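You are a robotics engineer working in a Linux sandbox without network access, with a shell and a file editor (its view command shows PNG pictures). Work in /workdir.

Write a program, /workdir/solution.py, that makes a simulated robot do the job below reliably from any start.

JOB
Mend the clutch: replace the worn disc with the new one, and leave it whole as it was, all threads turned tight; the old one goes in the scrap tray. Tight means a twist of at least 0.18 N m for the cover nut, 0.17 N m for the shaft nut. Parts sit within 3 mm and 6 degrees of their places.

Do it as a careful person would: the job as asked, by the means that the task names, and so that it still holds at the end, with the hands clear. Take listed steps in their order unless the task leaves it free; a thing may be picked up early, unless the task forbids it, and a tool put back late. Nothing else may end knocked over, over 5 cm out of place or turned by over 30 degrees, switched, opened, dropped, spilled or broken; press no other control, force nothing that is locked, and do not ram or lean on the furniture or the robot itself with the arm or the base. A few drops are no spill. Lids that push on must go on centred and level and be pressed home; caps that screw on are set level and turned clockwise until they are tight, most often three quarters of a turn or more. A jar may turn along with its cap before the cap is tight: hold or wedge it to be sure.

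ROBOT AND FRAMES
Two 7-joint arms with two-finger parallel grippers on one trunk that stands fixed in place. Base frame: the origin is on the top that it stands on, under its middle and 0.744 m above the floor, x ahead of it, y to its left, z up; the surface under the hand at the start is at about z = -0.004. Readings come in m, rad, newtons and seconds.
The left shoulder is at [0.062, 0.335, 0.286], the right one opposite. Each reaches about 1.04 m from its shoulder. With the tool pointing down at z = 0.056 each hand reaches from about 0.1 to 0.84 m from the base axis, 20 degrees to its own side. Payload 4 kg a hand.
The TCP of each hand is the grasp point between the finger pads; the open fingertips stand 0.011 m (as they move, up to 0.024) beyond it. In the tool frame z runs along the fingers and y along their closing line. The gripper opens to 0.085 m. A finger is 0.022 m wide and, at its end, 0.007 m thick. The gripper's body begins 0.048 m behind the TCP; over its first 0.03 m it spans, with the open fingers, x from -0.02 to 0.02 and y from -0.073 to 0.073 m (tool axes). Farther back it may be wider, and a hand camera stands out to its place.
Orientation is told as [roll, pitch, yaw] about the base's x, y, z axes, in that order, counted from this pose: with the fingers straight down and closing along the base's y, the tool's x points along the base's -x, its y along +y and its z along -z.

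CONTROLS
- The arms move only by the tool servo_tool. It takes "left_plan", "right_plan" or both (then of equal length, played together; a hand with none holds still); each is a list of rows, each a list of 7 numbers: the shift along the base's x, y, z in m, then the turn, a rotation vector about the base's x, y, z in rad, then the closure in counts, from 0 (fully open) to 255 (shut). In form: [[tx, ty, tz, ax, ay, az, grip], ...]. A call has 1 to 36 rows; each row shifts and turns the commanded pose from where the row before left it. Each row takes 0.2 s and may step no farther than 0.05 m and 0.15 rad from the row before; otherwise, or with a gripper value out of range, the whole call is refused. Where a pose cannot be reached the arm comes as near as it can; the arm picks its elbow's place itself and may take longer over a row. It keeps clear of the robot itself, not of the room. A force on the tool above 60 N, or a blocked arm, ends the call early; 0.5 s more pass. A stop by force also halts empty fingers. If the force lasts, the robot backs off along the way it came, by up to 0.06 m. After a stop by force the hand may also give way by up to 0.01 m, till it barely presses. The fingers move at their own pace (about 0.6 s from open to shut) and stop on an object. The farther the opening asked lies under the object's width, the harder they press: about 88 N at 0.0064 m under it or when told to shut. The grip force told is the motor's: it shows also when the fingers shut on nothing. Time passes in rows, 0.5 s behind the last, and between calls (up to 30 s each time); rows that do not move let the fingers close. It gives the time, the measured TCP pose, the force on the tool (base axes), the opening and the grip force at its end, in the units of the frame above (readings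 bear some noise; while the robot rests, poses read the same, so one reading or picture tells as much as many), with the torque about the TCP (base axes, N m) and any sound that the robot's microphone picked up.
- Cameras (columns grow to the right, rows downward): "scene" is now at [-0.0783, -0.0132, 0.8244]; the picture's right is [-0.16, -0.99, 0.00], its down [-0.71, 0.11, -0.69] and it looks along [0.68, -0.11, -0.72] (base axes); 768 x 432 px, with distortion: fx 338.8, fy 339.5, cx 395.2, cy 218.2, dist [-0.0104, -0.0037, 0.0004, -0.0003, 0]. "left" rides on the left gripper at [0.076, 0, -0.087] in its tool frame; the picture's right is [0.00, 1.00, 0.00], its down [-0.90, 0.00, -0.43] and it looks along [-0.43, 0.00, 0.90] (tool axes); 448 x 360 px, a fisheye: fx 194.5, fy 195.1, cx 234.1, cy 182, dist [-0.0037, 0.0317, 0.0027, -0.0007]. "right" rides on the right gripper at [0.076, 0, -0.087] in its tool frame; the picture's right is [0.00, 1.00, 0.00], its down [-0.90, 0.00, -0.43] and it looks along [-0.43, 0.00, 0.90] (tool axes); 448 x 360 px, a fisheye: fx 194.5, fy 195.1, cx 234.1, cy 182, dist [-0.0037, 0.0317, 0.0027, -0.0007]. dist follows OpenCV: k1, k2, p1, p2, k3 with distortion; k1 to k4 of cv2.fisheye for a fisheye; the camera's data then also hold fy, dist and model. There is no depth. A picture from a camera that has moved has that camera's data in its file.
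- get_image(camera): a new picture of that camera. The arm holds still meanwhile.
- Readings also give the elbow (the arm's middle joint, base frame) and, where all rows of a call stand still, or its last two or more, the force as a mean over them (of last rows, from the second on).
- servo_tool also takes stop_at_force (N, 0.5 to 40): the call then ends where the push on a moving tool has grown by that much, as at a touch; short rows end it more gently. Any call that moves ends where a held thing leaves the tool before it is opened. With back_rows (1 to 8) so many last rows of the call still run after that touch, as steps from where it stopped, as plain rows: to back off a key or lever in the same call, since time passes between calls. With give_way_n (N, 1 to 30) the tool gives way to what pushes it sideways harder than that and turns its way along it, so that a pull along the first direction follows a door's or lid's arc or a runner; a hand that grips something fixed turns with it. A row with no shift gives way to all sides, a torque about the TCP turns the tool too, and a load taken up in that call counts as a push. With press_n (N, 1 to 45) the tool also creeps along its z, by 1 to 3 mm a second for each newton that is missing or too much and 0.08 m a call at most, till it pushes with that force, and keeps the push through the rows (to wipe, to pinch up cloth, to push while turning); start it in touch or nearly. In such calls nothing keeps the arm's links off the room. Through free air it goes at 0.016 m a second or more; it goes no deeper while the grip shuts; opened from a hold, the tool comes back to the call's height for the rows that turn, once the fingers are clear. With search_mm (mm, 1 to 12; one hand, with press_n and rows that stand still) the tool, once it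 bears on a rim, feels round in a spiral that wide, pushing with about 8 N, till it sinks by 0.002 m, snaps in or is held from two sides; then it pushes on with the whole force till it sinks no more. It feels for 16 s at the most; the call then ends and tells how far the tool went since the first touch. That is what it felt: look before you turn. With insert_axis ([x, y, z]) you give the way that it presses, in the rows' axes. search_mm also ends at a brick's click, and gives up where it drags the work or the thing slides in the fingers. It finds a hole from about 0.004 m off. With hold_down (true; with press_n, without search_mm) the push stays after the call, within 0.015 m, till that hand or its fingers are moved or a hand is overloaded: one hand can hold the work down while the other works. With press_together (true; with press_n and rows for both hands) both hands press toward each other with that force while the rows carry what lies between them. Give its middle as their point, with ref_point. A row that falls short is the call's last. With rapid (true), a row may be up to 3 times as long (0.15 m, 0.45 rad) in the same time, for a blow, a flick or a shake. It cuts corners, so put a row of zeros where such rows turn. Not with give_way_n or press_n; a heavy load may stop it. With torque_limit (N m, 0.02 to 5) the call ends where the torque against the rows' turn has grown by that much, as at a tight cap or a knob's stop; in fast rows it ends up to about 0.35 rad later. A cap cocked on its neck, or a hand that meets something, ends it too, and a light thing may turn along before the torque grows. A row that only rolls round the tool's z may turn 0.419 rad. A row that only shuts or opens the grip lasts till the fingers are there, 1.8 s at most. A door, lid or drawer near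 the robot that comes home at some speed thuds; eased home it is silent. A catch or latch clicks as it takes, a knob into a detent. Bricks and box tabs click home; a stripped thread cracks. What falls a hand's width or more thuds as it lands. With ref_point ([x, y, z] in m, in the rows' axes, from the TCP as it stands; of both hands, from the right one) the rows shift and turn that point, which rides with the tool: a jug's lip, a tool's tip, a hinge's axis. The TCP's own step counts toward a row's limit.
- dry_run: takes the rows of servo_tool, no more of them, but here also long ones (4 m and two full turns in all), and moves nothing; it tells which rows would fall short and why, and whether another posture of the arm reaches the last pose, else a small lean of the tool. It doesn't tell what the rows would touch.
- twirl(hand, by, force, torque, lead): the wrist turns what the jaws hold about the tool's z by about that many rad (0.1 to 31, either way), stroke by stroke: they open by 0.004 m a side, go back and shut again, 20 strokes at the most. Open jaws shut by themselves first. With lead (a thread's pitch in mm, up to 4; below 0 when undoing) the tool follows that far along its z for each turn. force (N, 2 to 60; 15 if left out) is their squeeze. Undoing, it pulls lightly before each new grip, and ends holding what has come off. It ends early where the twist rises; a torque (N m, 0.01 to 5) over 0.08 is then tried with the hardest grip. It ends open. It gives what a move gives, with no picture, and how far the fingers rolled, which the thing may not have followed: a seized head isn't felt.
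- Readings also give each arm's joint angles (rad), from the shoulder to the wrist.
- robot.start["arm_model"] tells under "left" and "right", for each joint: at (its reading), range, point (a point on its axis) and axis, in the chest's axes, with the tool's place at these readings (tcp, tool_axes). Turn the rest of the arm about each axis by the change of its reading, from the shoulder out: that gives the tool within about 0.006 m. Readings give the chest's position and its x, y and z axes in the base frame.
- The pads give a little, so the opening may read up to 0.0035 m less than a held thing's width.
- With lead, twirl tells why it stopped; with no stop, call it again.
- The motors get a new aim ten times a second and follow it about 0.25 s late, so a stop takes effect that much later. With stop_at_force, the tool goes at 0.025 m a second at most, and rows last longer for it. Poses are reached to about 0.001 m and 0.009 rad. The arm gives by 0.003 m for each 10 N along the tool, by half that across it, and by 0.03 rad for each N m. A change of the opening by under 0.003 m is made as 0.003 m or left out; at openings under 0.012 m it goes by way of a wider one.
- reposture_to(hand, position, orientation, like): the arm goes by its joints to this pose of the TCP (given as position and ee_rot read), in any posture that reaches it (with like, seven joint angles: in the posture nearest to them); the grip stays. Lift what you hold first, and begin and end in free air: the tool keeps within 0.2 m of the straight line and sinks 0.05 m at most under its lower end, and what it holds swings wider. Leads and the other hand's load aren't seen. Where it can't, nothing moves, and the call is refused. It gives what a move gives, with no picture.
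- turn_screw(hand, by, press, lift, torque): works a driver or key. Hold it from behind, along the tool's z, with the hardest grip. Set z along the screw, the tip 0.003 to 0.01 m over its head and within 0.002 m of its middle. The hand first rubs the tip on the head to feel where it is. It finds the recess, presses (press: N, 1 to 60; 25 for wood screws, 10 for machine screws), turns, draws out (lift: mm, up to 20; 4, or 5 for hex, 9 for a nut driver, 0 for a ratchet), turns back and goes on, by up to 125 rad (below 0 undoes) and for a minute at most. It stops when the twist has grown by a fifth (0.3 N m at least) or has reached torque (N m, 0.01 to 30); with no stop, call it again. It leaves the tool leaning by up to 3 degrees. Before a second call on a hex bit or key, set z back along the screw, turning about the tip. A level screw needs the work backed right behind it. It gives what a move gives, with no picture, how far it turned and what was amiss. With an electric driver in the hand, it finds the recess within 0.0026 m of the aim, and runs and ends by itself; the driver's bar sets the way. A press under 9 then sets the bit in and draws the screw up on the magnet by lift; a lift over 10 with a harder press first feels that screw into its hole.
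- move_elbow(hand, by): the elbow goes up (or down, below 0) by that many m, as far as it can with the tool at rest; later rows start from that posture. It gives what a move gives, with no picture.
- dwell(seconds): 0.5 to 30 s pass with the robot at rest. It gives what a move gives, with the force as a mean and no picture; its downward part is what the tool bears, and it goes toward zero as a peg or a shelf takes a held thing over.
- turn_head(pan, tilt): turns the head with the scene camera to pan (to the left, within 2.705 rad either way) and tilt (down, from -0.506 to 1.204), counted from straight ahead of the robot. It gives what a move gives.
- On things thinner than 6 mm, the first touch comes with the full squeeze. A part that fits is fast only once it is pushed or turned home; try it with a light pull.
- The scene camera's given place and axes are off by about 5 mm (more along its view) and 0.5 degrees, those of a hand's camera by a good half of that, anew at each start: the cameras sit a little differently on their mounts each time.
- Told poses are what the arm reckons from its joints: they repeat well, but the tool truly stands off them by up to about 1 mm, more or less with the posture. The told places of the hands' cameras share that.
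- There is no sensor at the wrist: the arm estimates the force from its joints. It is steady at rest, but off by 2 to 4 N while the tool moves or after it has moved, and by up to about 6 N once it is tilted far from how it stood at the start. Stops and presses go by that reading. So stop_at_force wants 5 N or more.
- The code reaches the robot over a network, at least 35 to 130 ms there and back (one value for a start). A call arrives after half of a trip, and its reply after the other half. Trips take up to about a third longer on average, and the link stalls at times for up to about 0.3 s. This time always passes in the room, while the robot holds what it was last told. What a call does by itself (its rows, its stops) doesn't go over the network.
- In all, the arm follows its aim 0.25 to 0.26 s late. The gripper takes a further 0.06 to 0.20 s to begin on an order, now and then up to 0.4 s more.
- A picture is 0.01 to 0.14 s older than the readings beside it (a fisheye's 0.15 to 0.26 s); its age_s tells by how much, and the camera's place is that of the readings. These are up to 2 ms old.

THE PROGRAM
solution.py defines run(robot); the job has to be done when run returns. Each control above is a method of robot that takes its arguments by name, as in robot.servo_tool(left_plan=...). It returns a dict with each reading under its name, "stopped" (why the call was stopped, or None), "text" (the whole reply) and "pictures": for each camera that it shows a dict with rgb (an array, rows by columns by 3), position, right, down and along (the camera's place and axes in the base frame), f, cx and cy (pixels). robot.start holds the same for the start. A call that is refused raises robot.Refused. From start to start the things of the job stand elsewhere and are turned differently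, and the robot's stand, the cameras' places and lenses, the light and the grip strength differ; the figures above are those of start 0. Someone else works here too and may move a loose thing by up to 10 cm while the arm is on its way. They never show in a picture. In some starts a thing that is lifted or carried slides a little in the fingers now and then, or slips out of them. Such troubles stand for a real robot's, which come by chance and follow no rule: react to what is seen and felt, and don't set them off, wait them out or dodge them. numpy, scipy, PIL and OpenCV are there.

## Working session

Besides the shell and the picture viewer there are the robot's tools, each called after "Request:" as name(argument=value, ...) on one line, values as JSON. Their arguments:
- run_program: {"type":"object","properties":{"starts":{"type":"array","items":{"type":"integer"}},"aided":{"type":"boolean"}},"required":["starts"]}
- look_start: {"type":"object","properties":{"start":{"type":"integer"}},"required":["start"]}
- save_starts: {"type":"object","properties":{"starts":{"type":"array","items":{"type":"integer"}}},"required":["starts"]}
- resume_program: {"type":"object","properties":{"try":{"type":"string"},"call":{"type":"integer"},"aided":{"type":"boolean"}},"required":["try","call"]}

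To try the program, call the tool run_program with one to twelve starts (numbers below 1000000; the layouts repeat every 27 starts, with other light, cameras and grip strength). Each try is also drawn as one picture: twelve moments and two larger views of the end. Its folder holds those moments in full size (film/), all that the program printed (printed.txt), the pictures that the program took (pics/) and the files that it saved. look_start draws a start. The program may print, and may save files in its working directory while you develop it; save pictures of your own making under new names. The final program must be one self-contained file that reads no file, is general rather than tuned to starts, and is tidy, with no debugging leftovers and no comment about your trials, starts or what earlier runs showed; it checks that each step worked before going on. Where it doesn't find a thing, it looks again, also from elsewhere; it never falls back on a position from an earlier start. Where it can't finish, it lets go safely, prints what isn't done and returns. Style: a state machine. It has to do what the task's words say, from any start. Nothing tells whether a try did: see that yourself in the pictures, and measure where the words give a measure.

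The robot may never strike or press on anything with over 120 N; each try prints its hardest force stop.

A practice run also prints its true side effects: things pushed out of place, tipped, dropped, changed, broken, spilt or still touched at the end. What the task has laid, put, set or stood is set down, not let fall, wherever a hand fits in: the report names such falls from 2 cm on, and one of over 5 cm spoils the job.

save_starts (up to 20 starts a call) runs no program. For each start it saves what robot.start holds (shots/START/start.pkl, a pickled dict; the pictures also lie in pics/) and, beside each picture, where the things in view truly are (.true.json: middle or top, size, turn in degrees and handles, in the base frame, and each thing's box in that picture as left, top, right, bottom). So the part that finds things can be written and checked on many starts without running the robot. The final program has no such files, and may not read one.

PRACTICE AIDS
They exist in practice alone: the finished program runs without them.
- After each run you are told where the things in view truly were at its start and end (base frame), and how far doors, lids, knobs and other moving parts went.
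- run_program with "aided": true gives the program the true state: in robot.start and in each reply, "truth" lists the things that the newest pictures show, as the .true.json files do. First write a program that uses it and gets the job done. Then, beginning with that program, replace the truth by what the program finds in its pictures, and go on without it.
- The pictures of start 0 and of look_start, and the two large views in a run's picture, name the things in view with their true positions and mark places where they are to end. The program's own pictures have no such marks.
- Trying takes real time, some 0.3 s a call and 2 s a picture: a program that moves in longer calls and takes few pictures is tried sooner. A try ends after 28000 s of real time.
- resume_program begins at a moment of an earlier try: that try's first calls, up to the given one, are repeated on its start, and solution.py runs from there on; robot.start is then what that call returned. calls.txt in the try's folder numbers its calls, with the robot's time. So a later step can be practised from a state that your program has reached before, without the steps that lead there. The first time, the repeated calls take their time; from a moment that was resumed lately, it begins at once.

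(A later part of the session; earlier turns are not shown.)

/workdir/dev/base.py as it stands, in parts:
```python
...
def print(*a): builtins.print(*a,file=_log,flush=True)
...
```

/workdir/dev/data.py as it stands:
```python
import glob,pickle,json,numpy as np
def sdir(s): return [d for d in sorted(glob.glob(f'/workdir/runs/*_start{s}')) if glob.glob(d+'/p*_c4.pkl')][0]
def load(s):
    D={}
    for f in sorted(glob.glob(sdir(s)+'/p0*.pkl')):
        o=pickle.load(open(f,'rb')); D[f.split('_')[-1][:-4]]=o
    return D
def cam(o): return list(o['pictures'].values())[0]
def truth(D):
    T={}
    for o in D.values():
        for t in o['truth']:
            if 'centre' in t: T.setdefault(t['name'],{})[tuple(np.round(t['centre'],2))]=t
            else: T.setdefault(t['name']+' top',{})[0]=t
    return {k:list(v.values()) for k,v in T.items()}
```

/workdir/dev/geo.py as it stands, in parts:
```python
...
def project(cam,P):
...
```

```bash
cd /workdir; df -h . | tail -1; du -sh runs; head -5 runs/013_start0/calls.txt | cut -c1-200; ls runs/013_start0/pics | head -5; cat > t3.py <<'EOF'
import sys; sys.path.insert(0,'dev')
from geo import *; from data import *
TT=pickle.load(open('truth.pkl','rb'))
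def col(c,P):
    uv=project(c,P).astype(np.float32)[None]
    v=cv2.remap(c['rgb'].astype(np.float32),uv[...,0],uv[...,1],cv2.INTER_LINEAR)[0]+4
    v=np.median(v,0); return np.array([np.log(v[0]/v[1]),np.log(v[2]/v[1]),np.log(v.mean())])
def ring(c,r,z,n=24):
    a=np.arange(n)*2*np.pi/n; return np.stack([c[0]+r*np.cos(a),c[1]+r*np.sin(a),0*a+z],1)
for s in range(0,27):
    D=load(s); T=TT[s]; C=T['shaft nut'][0]; z0=T['new disc'][0]['foot_top_z'][0]; k=T['clutch cover'][0]['size'][0]/.182
    c=cam(D['c0']); t=col(c,ring(C['centre'],.125,z0))
    f=lambda v:'%5.2f %5.2f %5.2f |'%tuple(v)
    r=[f(t),f(col(c,ring(C['centre'],.010,C['foot_top_z'][1]))-t),f(col(c,ring(C['centre'],.023*k,z0+.128*k))-t),f(col(c,ring(C['centre'],.052*k,z0+.062*k))-t)]
    n=T['cover nut'][0]; r.append(f(col(c,ring(n['centre'],.008,n['foot_top_z'][1]))-t))
    c=cam(D['scene'] if s in(7,21,25) else D['r1']); d=T['new disc'][0]['centre']; t=col(c,ring(d,.065,z0))
    r+=[f(col(c,ring(d,.038,z0+.005))-t),f(col(c,ring(T['scrap tray top'][0]['top'],.04,z0+.003))-t)]
    print('%2d'%s,*r)
EOF
echo "   table | nut | pulley | cover | cnut | disc | tray"; python3 t3.py
```

```text
/dev/vda        252G  2.1G   80G   3% /
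636M	runs
1 0.8 s servo_tool
2 8.9 s reposture_to
3 10.4 s servo_tool
4 11.8 s servo_tool
5 11.9 s get_image
000_left.json
000_left.png
000_right.json
000_right.png
000_scene.json
   table | nut | pulley | cover | cnut | disc | tray
 0 -0.11 -0.04  4.87 |  1.06 -0.11 -0.48 |  0.18  0.17 -0.88 |  0.09  0.15  0.09 |  0.05  0.12 -0.93 |  0.38 -0.27 -0.04 |  0.81  0.21 -0.15 |
 1 -0.17 -0.21  4.89 |  1.12  0.13 -0.38 |  0.09  0.15 -0.97 |  0.09  0.11  0.15 |  0.10  0.16 -0.86 |  0.34 -0.23  0.01 |  0.65  0.20 -0.01 |
 2 -0.06 -0.17  4.70 |  1.21 -0.07 -0.39 |  0.11  0.16 -0.99 |  0.07  0.07  0.07 |  0.09  0.11 -0.90 |  0.32 -0.31 -0.09 |  0.88  0.12 -0.43 |
 3 -0.16 -0.18  4.92 |  1.26  0.02 -0.27 |  0.23  0.18 -0.83 |  0.08  0.09  0.26 |  0.09  0.14 -0.62 |  0.36 -0.25  0.14 |  0.76  0.17  0.03 |
 4 -0.07 -0.15  4.92 |  1.13 -0.18 -0.26 |  0.05  0.17 -0.82 |  0.07  0.09  0.21 |  0.08  0.13 -0.82 |  0.25 -0.34 -0.03 |  0.57  0.02 -0.00 |
 5 -0.05 -0.18  4.71 |  1.07  0.10 -0.25 |  0.21  0.10 -0.81 |  0.08  0.05  0.18 |  0.12  0.10 -0.60 |  0.27 -0.20  0.06 |  0.69  0.13 -0.03 |
 6 -0.19 -0.16  4.74 |  1.40 -0.02 -0.43 |  0.21  0.18 -0.97 |  0.12  0.09  0.01 |  0.15  0.14 -0.85 |  0.40 -0.39 -0.01 |  0.87 -0.07 -0.27 |
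 7 -0.13 -0.15  4.28 |  1.31  0.14 -0.03 |  0.06  0.15 -0.55 |  0.06  0.06  0.31 |  0.09  0.11 -0.47 |  0.46 -0.34  0.05 |  1.20  0.32 -0.12 |
 8 -0.18 -0.20  4.62 |  1.15  0.11 -0.21 |  0.17  0.17 -0.82 |  0.12  0.09  0.16 |  0.11  0.12 -0.69 |  0.42 -0.24  0.15 |  0.75  0.11 -0.12 |
 9  0.01 -0.15  4.86 |  1.32  0.27 -0.30 |  0.06  0.16 -1.03 |  0.07  0.11  0.16 |  0.09  0.15 -1.02 |  0.34 -0.26 -0.09 |  0.66  0.08 -0.19 |
10 -0.10 -0.15  4.86 |  1.15  0.03 -0.16 |  0.15  0.13 -0.76 |  0.09  0.07  0.20 |  0.13  0.11 -0.80 |  0.37 -0.28  0.07 |  0.68  0.09 -0.04 |
11 -0.12 -0.21  4.68 |  1.16  0.15 -0.25 |  0.32  0.23 -0.73 |  0.09  0.15  0.13 |  0.07  0.14 -0.60 |  0.30 -0.23  0.01 |  0.68  0.07 -0.02 |
12 -0.13 -0.01  4.84 |  1.15  0.18 -0.37 |  0.10  0.23 -1.00 |  0.11  0.15  0.11 |  0.11  0.18 -0.88 |  0.39 -0.18 -0.05 |  0.84  0.26 -0.22 |
13 -0.16 -0.04  4.80 |  1.19  0.03 -0.44 |  0.09  0.15 -0.99 |  0.09  0.05  0.12 |  0.06  0.07 -1.27 |  0.28 -0.31 -0.10 |  0.61  0.05 -0.25 |
14 -0.08 -0.14  4.95 |  1.31 -0.08 -0.43 |  0.16  0.07 -0.92 |  0.07  0.10  0.07 |  0.09  0.16 -1.21 |  0.34 -0.28 -0.06 |  0.85  0.07 -0.16 |
15 -0.17 -0.10  4.66 |  1.25  0.25 -0.30 |  0.41  0.22 -0.72 |  0.10  0.12  0.23 |  0.13  0.11 -0.90 |  0.41 -0.24  0.04 |  0.69  0.11 -0.09 |
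16 -0.09 -0.16  4.77 |  1.08 -0.14 -0.32 |  0.14  0.14 -0.88 |  0.11  0.08  0.15 |  0.15  0.13 -0.83 |  0.38 -0.41  0.13 |  0.70  0.07 -0.07 |
17 -0.07 -0.08  4.81 |  0.96  0.19 -0.40 |  0.39  0.15 -0.67 |  0.04  0.06  0.15 |  0.05  0.07 -0.71 |  0.31 -0.15  0.05 |  0.79  0.06 -0.19 |
18 -0.05 -0.07  4.64 |  1.17  0.01 -0.29 |  0.07  0.15 -0.89 |  0.08  0.07  0.17 |  0.09  0.11 -0.72 |  0.35 -0.33 -0.00 |  1.07  0.18 -0.32 |
19 -0.08 -0.10  4.76 |  1.43  0.46 -0.19 |  0.10  0.20 -0.82 |  0.09  0.12  0.21 |  0.10  0.17 -0.74 |  0.43 -0.28  0.03 |  0.86  0.27 -0.04 |
20 -0.05 -0.17  4.13 |  1.03  0.13  0.23 |  0.05  0.18 -0.27 |  0.08  0.10  0.53 |  0.09  0.12 -0.37 |  0.41 -0.22 -0.04 |  1.26  0.19 -1.11 |
21 -0.13 -0.14  4.30 |  1.13  0.20 -0.19 |  0.06  0.15 -0.47 |  0.09  0.06  0.11 |  0.11  0.10 -0.96 |  0.39 -0.46  0.02 |  1.19 -0.22 -0.36 |
22 -0.09 -0.07  4.92 |  1.16  0.15 -0.30 |  0.19  0.18 -0.90 |  0.08  0.11  0.11 |  0.10  0.16 -1.06 |  0.36 -0.31 -0.01 |  0.63  0.18 -0.05 |
23 -0.08 -0.19  4.81 |  1.22 -0.06 -0.46 |  0.10  0.15 -1.15 |  0.10  0.07  0.01 |  0.08  0.08 -1.37 |  0.35 -0.41 -0.08 |  0.81  0.12 -0.39 |
24 -0.13 -0.08  4.98 |  1.32  0.12 -0.50 |  0.11  0.23 -1.12 |  0.11  0.14  0.02 |  0.11  0.14 -0.92 |  0.38 -0.43 -0.06 |  0.72  0.19 -0.11 |
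25 -0.08 -0.21  4.67 |  1.22  0.18 -0.25 |  0.08  0.16 -0.72 |  0.10  0.10  0.14 |  0.11  0.11 -0.65 |  0.46 -0.26  0.09 |  1.14  0.15 -0.20 |
26 -0.10 -0.14  4.90 |  1.37  0.30 -0.47 |  0.11  0.18 -1.13 |  0.11  0.10 -0.01 |  0.12  0.10 -1.03 |  0.41 -0.41 -0.07 |  0.88  0.22 -0.22 |
```

```bash
cd /workdir; cat > t4.py <<'EOF'
import sys; sys.path.insert(0,'dev')
from geo import *; from data import *; from mont import mont
from scipy import ndimage as ndi
def logs(c,sig=1.2):
    v=np.log(cv2.GaussianBlur(c['rgb'].astype(np.float32),(0,0),sig)+4)
    return np.dstack([v[...,0]-v[...,1],v[...,2]-v[...,1],v.mean(2)])
def table_colour(cams):
    S=[]
    for c in cams:
        X,Y=np.meshgrid(np.arange(0.05,1.0,.01),np.arange(-.8,.8,.01)); P=np.dstack([X,Y,0*X])
        uv=project(c,P).astype(np.float32); v=cv2.remap(logs(c),uv[...,0],uv[...,1],cv2.INTER_LINEAR)
        S.append(v[(v[...,2]>3.7)&((P-c['position'])@np.array(c['along'])>0)])
    S=np.vstack(S); g=-(S[:,0]+S[:,1])/2
    H,ea,eb=np.histogram2d(S[:,0],S[:,1],bins=60,range=[[-.6,.3]]*2); H=ndi.gaussian_filter(H,1)
    pk=np.argwhere((H==ndi.maximum_filter(H,5))&(H>0.2*H.max())); i,j=pk[pk.sum(1).argmin()]
    t=np.array([ea[i]+.0075,eb[j]+.0075]); m=np.linalg.norm(S[:,:2]-t,axis=1)<.04
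    return np.median(S[m],0)
if __name__=='__main__':
  ims=[]
  for s in map(int,sys.argv[1:]):
    D=load(s)
    for grp,show in ((['scene'],['scene']),([k for k in D if k[0]=='l'],['l2']),([k for k in D if k[0]=='r'],['r0'])):
        t=table_colour([cam(D[k]) for k in grp]); print(s,grp[0],t.round(2))
        for k in show:
            c=cam(D[k]); v=logs(c)-t
            g=-(v[...,0]+v[...,1])/2; h=(v[...,0]-v[...,1])/2
            m=(g>-.04)&(g<.12)&(abs(h)<.06)&(v[...,2]>-.7)&(v[...,2]<.4)
            im=c['rgb'][...,::-1].copy(); im[m]=(im[m]*.4+np.array([150,0,150])).astype('uint8'); ims.append(cv2.resize(im,(448 if k!='scene' else 640,360)))
  cv2.imwrite('v/a.png',np.vstack([np.hstack(ims[i:i+3]) for i in range(0,len(ims),3)]))
EOF
python3 t4.py 2 17 20
```

```text
2 scene [-0.09 -0.11  4.99]
2 l0 [-0.12 -0.09  4.97]
2 r0 [-0.06 -0.16  4.78]
17 scene [ 0.07 -0.12  4.89]
17 l0 [-0.06 -0.17  4.95]
17 r0 [-0.08 -0.07  4.91]
20 scene [-0.06 -0.2   4.4 ]
20 l0 [-0.1  -0.18  4.49]
20 r0 [-0.06 -0.23  4.44]
```

View /workdir/v/a.png

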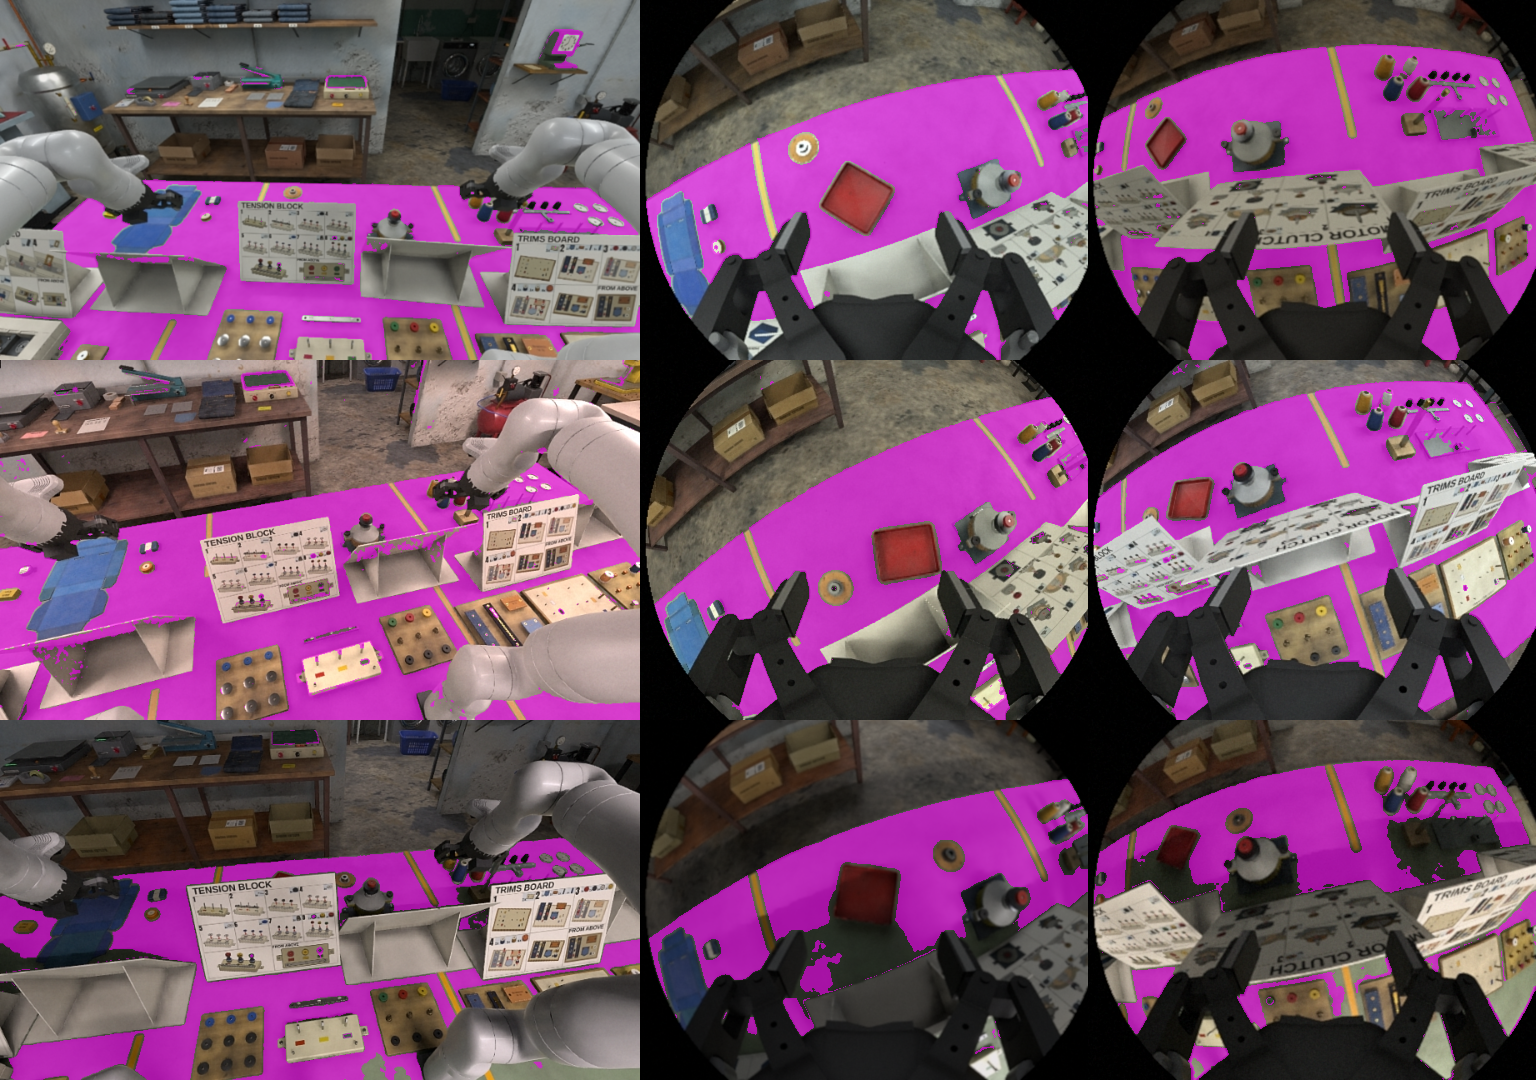

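```bash
cd /workdir; mkdir -p src
cat > src/a_head.py <<'EOF'
"""Mend the clutch: swap its worn disc for the new one and put it together again.

A state machine (class Job) surveys the bench, measures the clutch by sight and touch, takes it
apart, lays the worn disc in the scrap tray, fits the new one, builds the clutch up again and
turns its three nuts tight. Units are m, rad and N; places are in the robot's base frame.
"""
from dataclasses import dataclass, replace

import cv2
import numpy as np
from scipy import ndimage
from scipy.optimize import least_squares
from scipy.spatial.transform import Rotation

UP = np.array([0.0, 0.0, 1.0])

# The robot.
SHOULDERS = {"left": np.array([0.062, 0.335, 0.286]), "right": np.array([0.062, -0.335, 0.286])}
UPPER_ARM, FOREARM, WRIST_TO_TCP = 0.4208, 0.3143, 0.3095
REACH = (0.255, 0.726)          # from the shoulder to the wrist
WRIST_BEND = 1.98               # greatest angle between forearm and tool
ROLL = 2.9                      # greatest roll of the tool, either way
FULL_OPEN, FINGER_WIDTH = 0.085, 0.022
POSTS = [(0.0, 0.0, 0.055, 1.0), (0.06, 0.33, 0.06, 0.35), (0.06, -0.33, 0.06, 0.35)]

# The clutch at its nominal size, heights above the bench; its true size is measured.
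STUD_RADIUS, SHAFT_TOP, PULLEY_TOP, NUT_TOP, COVER_NUT_TOP = 0.080, 0.141, 0.128, 0.144, 0.0755
LEAN = 0.47                     # tilt of the tool that lets the shaft pass beside the palm
TIGHT = 0.34                    # N m; about twice what the job asks, as the reading is coarse

# The bench.
CLUTTER_TOP = 0.30              # the bench is mapped up to this height
GOOD_CLEARANCE = 0.03


class Trouble(Exception):
    """A step did not work."""


def unit(angle):
    """Level unit vectors at the given angles."""
    angle = np.asarray(angle, float)
    return np.stack([np.cos(angle), np.sin(angle), np.zeros_like(angle)], -1)


def apart(a, b):
    """Level distance between points."""
    return np.linalg.norm(np.asarray(a)[..., :2] - np.asarray(b)[..., :2], axis=-1)


def level_grid(centre, half_x, half_y, step):
    """Points on a level rectangle around centre."""
    x, y = (np.arange(-round(h / step), round(h / step) + 1) * step for h in (half_x, half_y))
    return np.stack(np.meshgrid(x, y, [0.0], indexing="ij"), -1)[:, :, 0] + centre


def finger_tip(opening):
    """How far the finger tips stand beyond the TCP."""
    return np.sqrt(0.0575 ** 2 - (0.037 - (FULL_OPEN - opening) / 2) ** 2) - 0.033

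EOF
cat > src/b_vision.py <<'EOF'

# ---------------------------------------------------------------------------------- pictures

BENCH_GRID = level_grid([0.5, 0.0, 0.0], 0.5, 0.8, 0.01)


class View:
    """One picture with its camera, and its colours told relative to the bench's green."""

    def __init__(self, picture):
        self.lens = picture
        self.origin = np.array(picture["position"], float)
        self.axes = np.array([picture["right"], picture["down"], picture["along"]], float)
        rgb = picture["rgb"].astype(np.float32)
        self.sharp = np.log(cv2.GaussianBlur(rgb, (0, 0), 0.6) + 12)
        red, green, blue = np.moveaxis(np.log(cv2.GaussianBlur(rgb, (0, 0), 1.2) + 2), -1, 0)
        self.tone = np.dstack([red - green, blue - green, (red + green + blue) / 3])
        self.seen = np.ones(rgb.shape[:2], np.uint8)
        self.masks = {}

    def project(self, points):
        x, y, z = np.moveaxis((points - self.origin) @ self.axes.T, -1, 0)
        lens, k = self.lens, self.lens["dist"]
        if lens["model"] == "fisheye":
            r = np.maximum(np.hypot(x, y), 1e-9)
            angle = np.minimum(np.arctan2(r, z), 1.6)
            gain = angle * np.polyval([*k[::-1], 1], angle ** 2) / r
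        else:
            z = np.maximum(z, 0.5 * np.hypot(x, y) + 1e-9)
            gain = np.polyval([k[4], k[1], k[0], 1], (x * x + y * y) / (z * z)) / z
        return np.stack([lens["cx"] + lens["f"] * x * gain, lens["cy"] + lens["fy"] * y * gain], -1)

    def sample(self, image, points):
        """The image's values where the points appear; zero outside of it."""
        pixels = self.project(points).astype(np.float32).reshape(-1, points.shape[-2], 2)
        values = cv2.remap(image, pixels, None, cv2.INTER_LINEAR)
        return values.reshape(points.shape[:-1] + image.shape[2:])

    def hide_fingers(self, tcp, axes, opening):
        """Leaves out what the camera's own gripper covers."""
        for side in (-1, 1):
            outline = [(opening / 2, finger_tip(opening)), (opening / 2 + 0.011, finger_tip(opening)),
                       (opening / 2 + 0.022, -0.015), (0.07, -0.055), (0.0, -0.055)]
            corners = [(x, side * y, z) for x in (-0.014, 0.016) for y, z in outline]
            pixels = self.project(tcp + np.array(corners) @ axes.T).astype(np.int32)
            cv2.fillConvexPoly(self.seen, cv2.convexHull(pixels), 0)

    def name_colours(self, green):
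        """Sorts the pixels by colour, given the tone that the bench has in this camera."""
        a, b, light = np.moveaxis(self.tone - green, -1, 0)
        lit = (self.tone[..., 2] > 2.6) & (self.seen > 0)
        bench = (a + b < 0.08) & (a + b > -0.3) & (abs(a - b) < 0.14) & (light > -1.5) & (light < 1.0)
        strength, hue = np.hypot(a - 0.09, b - 0.1), np.degrees(np.arctan2(b - 0.1, a - 0.09))
        masks = {"bench": bench,
                 "red": (strength > 0.3) & (hue > -32) & (hue < 35),
                 "amber": (strength > 0.2) & (hue > -85) & (hue < -32),
                 "blue": (strength > 0.22) & (hue > 70) & (hue < 170),
                 "grey": (strength < 0.35) & ~bench}
        self.masks = {name: (mask & lit).astype(np.float32) for name, mask in masks.items()}

    def edge_strength(self, centres, circles):
        """How well circles (radius, height) around each centre lie on edges of the picture."""
        outward = unit(np.linspace(0, 2 * np.pi, 36, endpoint=False))
        pixel = np.linalg.norm(centres.reshape(-1, 3)[0] - self.origin) / self.lens["f"]
        total = 0.0
        for radius, height in circles:
            inner, outer = (self.sample(self.sharp, centres[..., None, :] + height * UP + r * outward)
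                            for r in (radius - 0.8 * pixel, radius + 0.8 * pixel))
            step = np.linalg.norm(outer - inner, axis=-1)
            total = total + (step / (step + 0.5)).mean(-1)
        return total / len(circles)

    def fit_circles(self, guess, circles, reach):
        """The centre within reach of guess, and as high, where the circles fit best."""
        for half, step in ((reach, 0.0008), (0.001, 0.0001)):
            centres = level_grid(guess, half, half, step).reshape(-1, 3)
            guess = centres[self.edge_strength(centres, circles).argmax()]
        return guess


def bench_tone(views):
    """The tone of the bench in one camera: the greenest of the colours that cover much of it."""
    tones = np.concatenate([view.sample(view.tone, BENCH_GRID).reshape(-1, 3) for view in views])
    tones = tones[tones[:, 2] > 3.4]
    counts, edges, _ = np.histogram2d(*tones[:, :2].T, bins=60, range=[(-0.6, 0.3)] * 2)
    counts = ndimage.gaussian_filter(counts, 1)
    peaks = np.argwhere((counts == ndimage.maximum_filter(counts, 5)) & (counts > 0.2 * counts.max()))
    tone = edges[peaks[peaks.sum(1).argmin()]] + (edges[1] - edges[0]) / 2
    for _ in range(3):
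        green = np.median(tones[apart(tones, tone) < 0.04], axis=0)
        tone = green[:2]
    return green


def match_rings(views, rings, centre, half_x, half_y, step):
    """Where on a level rectangle a pattern shows best in the two best views: (place, score).

    The pattern is a list of rings (colour, weight, inner radius, outer radius, height).
    """
    grid = level_grid(centre, half_x, half_y, step)
    scores = np.zeros((len(views),) + grid.shape[:2], np.float32)
    for colour, weight, inner, outer, height in rings:
        radii = apart(level_grid(np.zeros(3), outer, outer, step), np.zeros(3))
        kernel = ((radii >= inner) & (radii <= outer)).astype(np.float32)
        for score, view in zip(scores, views):
            shown = view.sample(view.masks[colour], grid + height * UP)
            score += weight * cv2.filter2D(shown, -1, kernel / kernel.sum(), borderType=cv2.BORDER_CONSTANT)
    total = np.sort(scores, axis=0)[-2:].mean(0)
    return grid.reshape(-1, 3)[total.argmax()], float(total.max())


CLUTCH_RINGS = [("red", 0.7, 0.003, 0.012, 0.136), ("red", -1.0, 0.022, 0.04, 0.136),
                ("grey", 0.3, 0.03, 0.055, 0.06), ("amber", -0.5, 0.0, 0.045, 0.1),
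                ("bench", -0.5, 0.0, 0.05, 0.06), ("bench", 0.3, 0.11, 0.14, 0.0)]
TRAY_RINGS = [("red", 1.0, 0.0, 0.066, 0.01), ("red", -1.0, 0.105, 0.125, 0.01)]


def fit_tray(view, guess, sides):
    """The middle and side of the red square near guess. What is hidden counts neither way."""
    evidence, step = view.masks["red"] - view.masks["bench"], 0.002
    square = level_grid(np.zeros(3), 0.21, 0.21, step)
    best = (0.0, guess, sides[0])
    for yaw in np.radians(np.arange(0, 90, 5)):
        grid = square @ Rotation.from_rotvec(yaw * UP).as_matrix() + guess
        shown = view.sample(evidence, grid + 0.014 * UP)
        for side in sides:
            cells = int(side / step) | 1
            sums = cv2.boxFilter(shown, -1, (cells, cells), normalize=False, borderType=cv2.BORDER_CONSTANT)
            if sums.max() > best[0]:
                best = (sums.max(), grid.reshape(-1, 3)[sums.argmax()], side)
    area, middle, side = best
    return (middle, side) if area * step ** 2 > 0.12 * side ** 2 else (None, None)

EOF
cat > src/c_room.py <<'EOF'

# ---------------------------------------------------------------------------------- the bench

class Room:
    """What stands on the bench: all space through which no camera has seen the bench's green."""

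    CELL = 0.01

    def __init__(self):
        self.floor = level_grid([0.5, 0.0, 0.0], 0.65, 0.95, self.CELL)
        self.heights = np.arange(0.0, CLUTTER_TOP + 0.001, self.CELL)
        self.solid = np.ones((len(self.heights),) + self.floor.shape[:2], bool)
        self.known = np.zeros(self.floor.shape[:2], bool)
        self.distance = self.bare = None

    def carve(self, view):
        margin = cv2.distanceTransform((view.masks["bench"] > 0).astype(np.uint8), cv2.DIST_L2, 3)
        for layer, height in zip(self.solid, self.heights):
            points = self.floor + height * UP
            pixel = np.linalg.norm(points - view.origin, axis=-1) / view.lens["f"]
            layer &= (view.sample(margin, points) - 1) * pixel < 0.004
        self.distance = None

    def explain(self, place, radius):
        """Takes a thing out of the map that is kept track of by itself."""
        self.known |= apart(self.floor, place) < radius
        self.distance = None

    def update(self):
        green = ndimage.binary_opening(~self.solid[0], iterations=2)
        bench = np.zeros(green.shape, np.uint8)
        cv2.fillConvexPoly(bench, cv2.convexHull(cv2.findNonZero(green.astype(np.uint8))), 1)
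        bench = ndimage.binary_erosion(bench, iterations=2)
        footed = ndimage.binary_dilation(self.solid[:5].all(0) & bench & ~self.known, iterations=2)
        self.top = (self.solid * self.heights[:, None, None]).max(0) * (footed & ~self.known)
        layers = np.arange(0.0, CLUTTER_TOP + 0.15, self.CELL)[:, None, None]
        self.distance = ndimage.distance_transform_edt((layers > self.top) | (self.top == 0)) * self.CELL
        self.bare = ndimage.distance_transform_edt(~self.solid[0] & bench) * self.CELL

    def cells(self, points):
        return np.moveaxis((points - self.floor[0, 0]) / self.CELL, -1, 0)

    def gap(self, points):
        """The distance from each point to the nearest thing in the map."""
        if self.distance is None:
            self.update()
        x, y, z = self.cells(points)
        return ndimage.map_coordinates(self.distance, [z, x, y], order=1, mode="nearest")

    def free_radius(self, points):
        """How far the bench is bare around each point."""
        if self.distance is None:
            self.update()
        return ndimage.map_coordinates(self.bare, self.cells(points)[:2], order=1)

EOF
cat > t5.py <<'EOF'
import sys,time,pickle; sys.path.insert(0,'dev')
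from data import load,cam
for f in ('a_head','b_vision','c_room'): exec(open(f'src/{f}.py').read())
TT=pickle.load(open('truth.pkl','rb'))
def Rof(rpy): return Rotation.from_euler('xyz',rpy).as_matrix()@np.diag([-1.,1,-1])
def views_of(s):
    D=load(s); V={}; 
    for k,o in D.items():
        name=list(o['pictures'])[0]; v=V[k]=View(cam(o)); v.name=name
        if name!='scene':
            p=o['pose']; v.tcp=np.array(p[name+'_position']); v.R=Rof(p[name+'_ee_rot']); v.hide_fingers(v.tcp,v.R,p[name+'_opening'])
    for name in('scene','left','right'):
        g=bench_tone([v for k,v in V.items() if v.name==name and k[0]!='c'])
        for v in V.values():
            if v.name==name: v.name_colours(g)
    return V
def leaf(t):
    a=np.radians(t['yaw']); ex=np.array([np.cos(a),np.sin(a),0]); ey=np.array([-np.sin(a),np.cos(a),0]); w,d,h=t['size']
    c=np.array([*t['centre'][:2],t['foot_top_z'][0]])
    u,v=np.meshgrid(np.linspace(-.5,.5,45),np.linspace(0,1,16))
    return (c+u[...,None]*w*ex+(-.5+.8*v[...,None])*d*ey+v[...,None]*h*np.array([0,0,1])).reshape(-1,3)
DISC=[("amber",.7,.024,.042,.005),("amber",-1,.054,.066,.005),("bench",-1,0,.042,.005),("bench",.5,.054,.066,0.0)]
if __name__=='__main__':
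  ims=[]
  for s in (map(int,sys.argv[1:]) if len(sys.argv)>1 else range(27)):
    V=views_of(s); T=TT[s]; sv=[v for k,v in V.items() if k[0]!='c']; t0=time.time(); out=[]
    for rings,p in ((CLUTCH_RINGS,T['shaft nut'][0]['centre']),(DISC,T['new disc'][0]['centre']),(TRAY_RINGS,T['scrap tray top'][0]['top'])):
        q,sc=match_rings(sv,rings,np.array([.5,0,0]),.6,.85,.005); out.append('%3.0fmm %.2f'%(apart(q,p)*1000,sc))
    t1=time.time(); room=Room()
    for v in sv: room.carve(v)
    room.explain(T['shaft nut'][0]['centre'],.11); room.explain(T['new disc'][0]['centre'],.07); room.explain(T['scrap tray top'][0]['top'],.11); room.update()
    P=np.vstack([leaf(t) for t in T['leaflet']]); P=P[(abs(P[:,1])<.6)&(P[:,2]>.1)]
    print(s,out,'worst gap %.3f'%room.gap(P).max(),'t %.1f %.1f'%(t1-t0,time.time()-t1))
    im=cv2.applyColorMap((room.top/.3*255).astype('uint8'),cv2.COLORMAP_JET); im[room.top==0]=(90,90,90); im[room.bare>0]=(0,0,0)*1; im[(room.bare>0)&(room.top>0)]=(255,0,255)
    im=cv2.resize(im,None,fx=3,fy=3,interpolation=0)
    for p in P[P[:,2]>P[:,2].max()-.005]: x,y,_=room.cells(p); cv2.circle(im,(int(y*3+1),int(x*3+1)),1,(255,255,255))
    ims.append(im[::-1,::-1])
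  n=len(ims)//3*3
  if n: cv2.imwrite('v/a.png',np.vstack([np.hstack(ims[i:i+3]) for i in range(0,min(n,9),3)]))
EOF
python3 t5.py 2 15 20 17 0 5 7 21 25
```

```text
2 ['  8mm 1.10', '  6mm 1.19', '  6mm 1.00'] worst gap 0.020 t 0.8 0.4
15 ['  6mm 1.14', '  8mm 1.16', ' 12mm 0.99'] worst gap 0.007 t 0.7 0.4
20 ['  4mm 1.12', '  1mm 1.19', '  4mm 1.00'] worst gap 0.010 t 0.7 0.4
17 ['  9mm 1.10', '  6mm 1.15', '  4mm 1.00'] worst gap 0.011 t 0.7 0.4
0 ['  7mm 1.12', '  9mm 1.18', ' 13mm 1.00'] worst gap 0.006 t 0.7 0.4
5 ['  9mm 1.16', '  3mm 1.18', '  8mm 1.00'] worst gap 0.014 t 0.7 0.5
7 ['  2mm 1.15', '  8mm 1.16', ' 13mm 1.00'] worst gap 0.006 t 0.5 0.3
21 ['  5mm 1.12', '  1mm 1.20', '  3mm 1.00'] worst gap 0.006 t 0.5 0.3
25 ['  7mm 1.11', '  4mm 1.18', '  5mm 1.00'] worst gap 0.006 t 0.6 0.3
```

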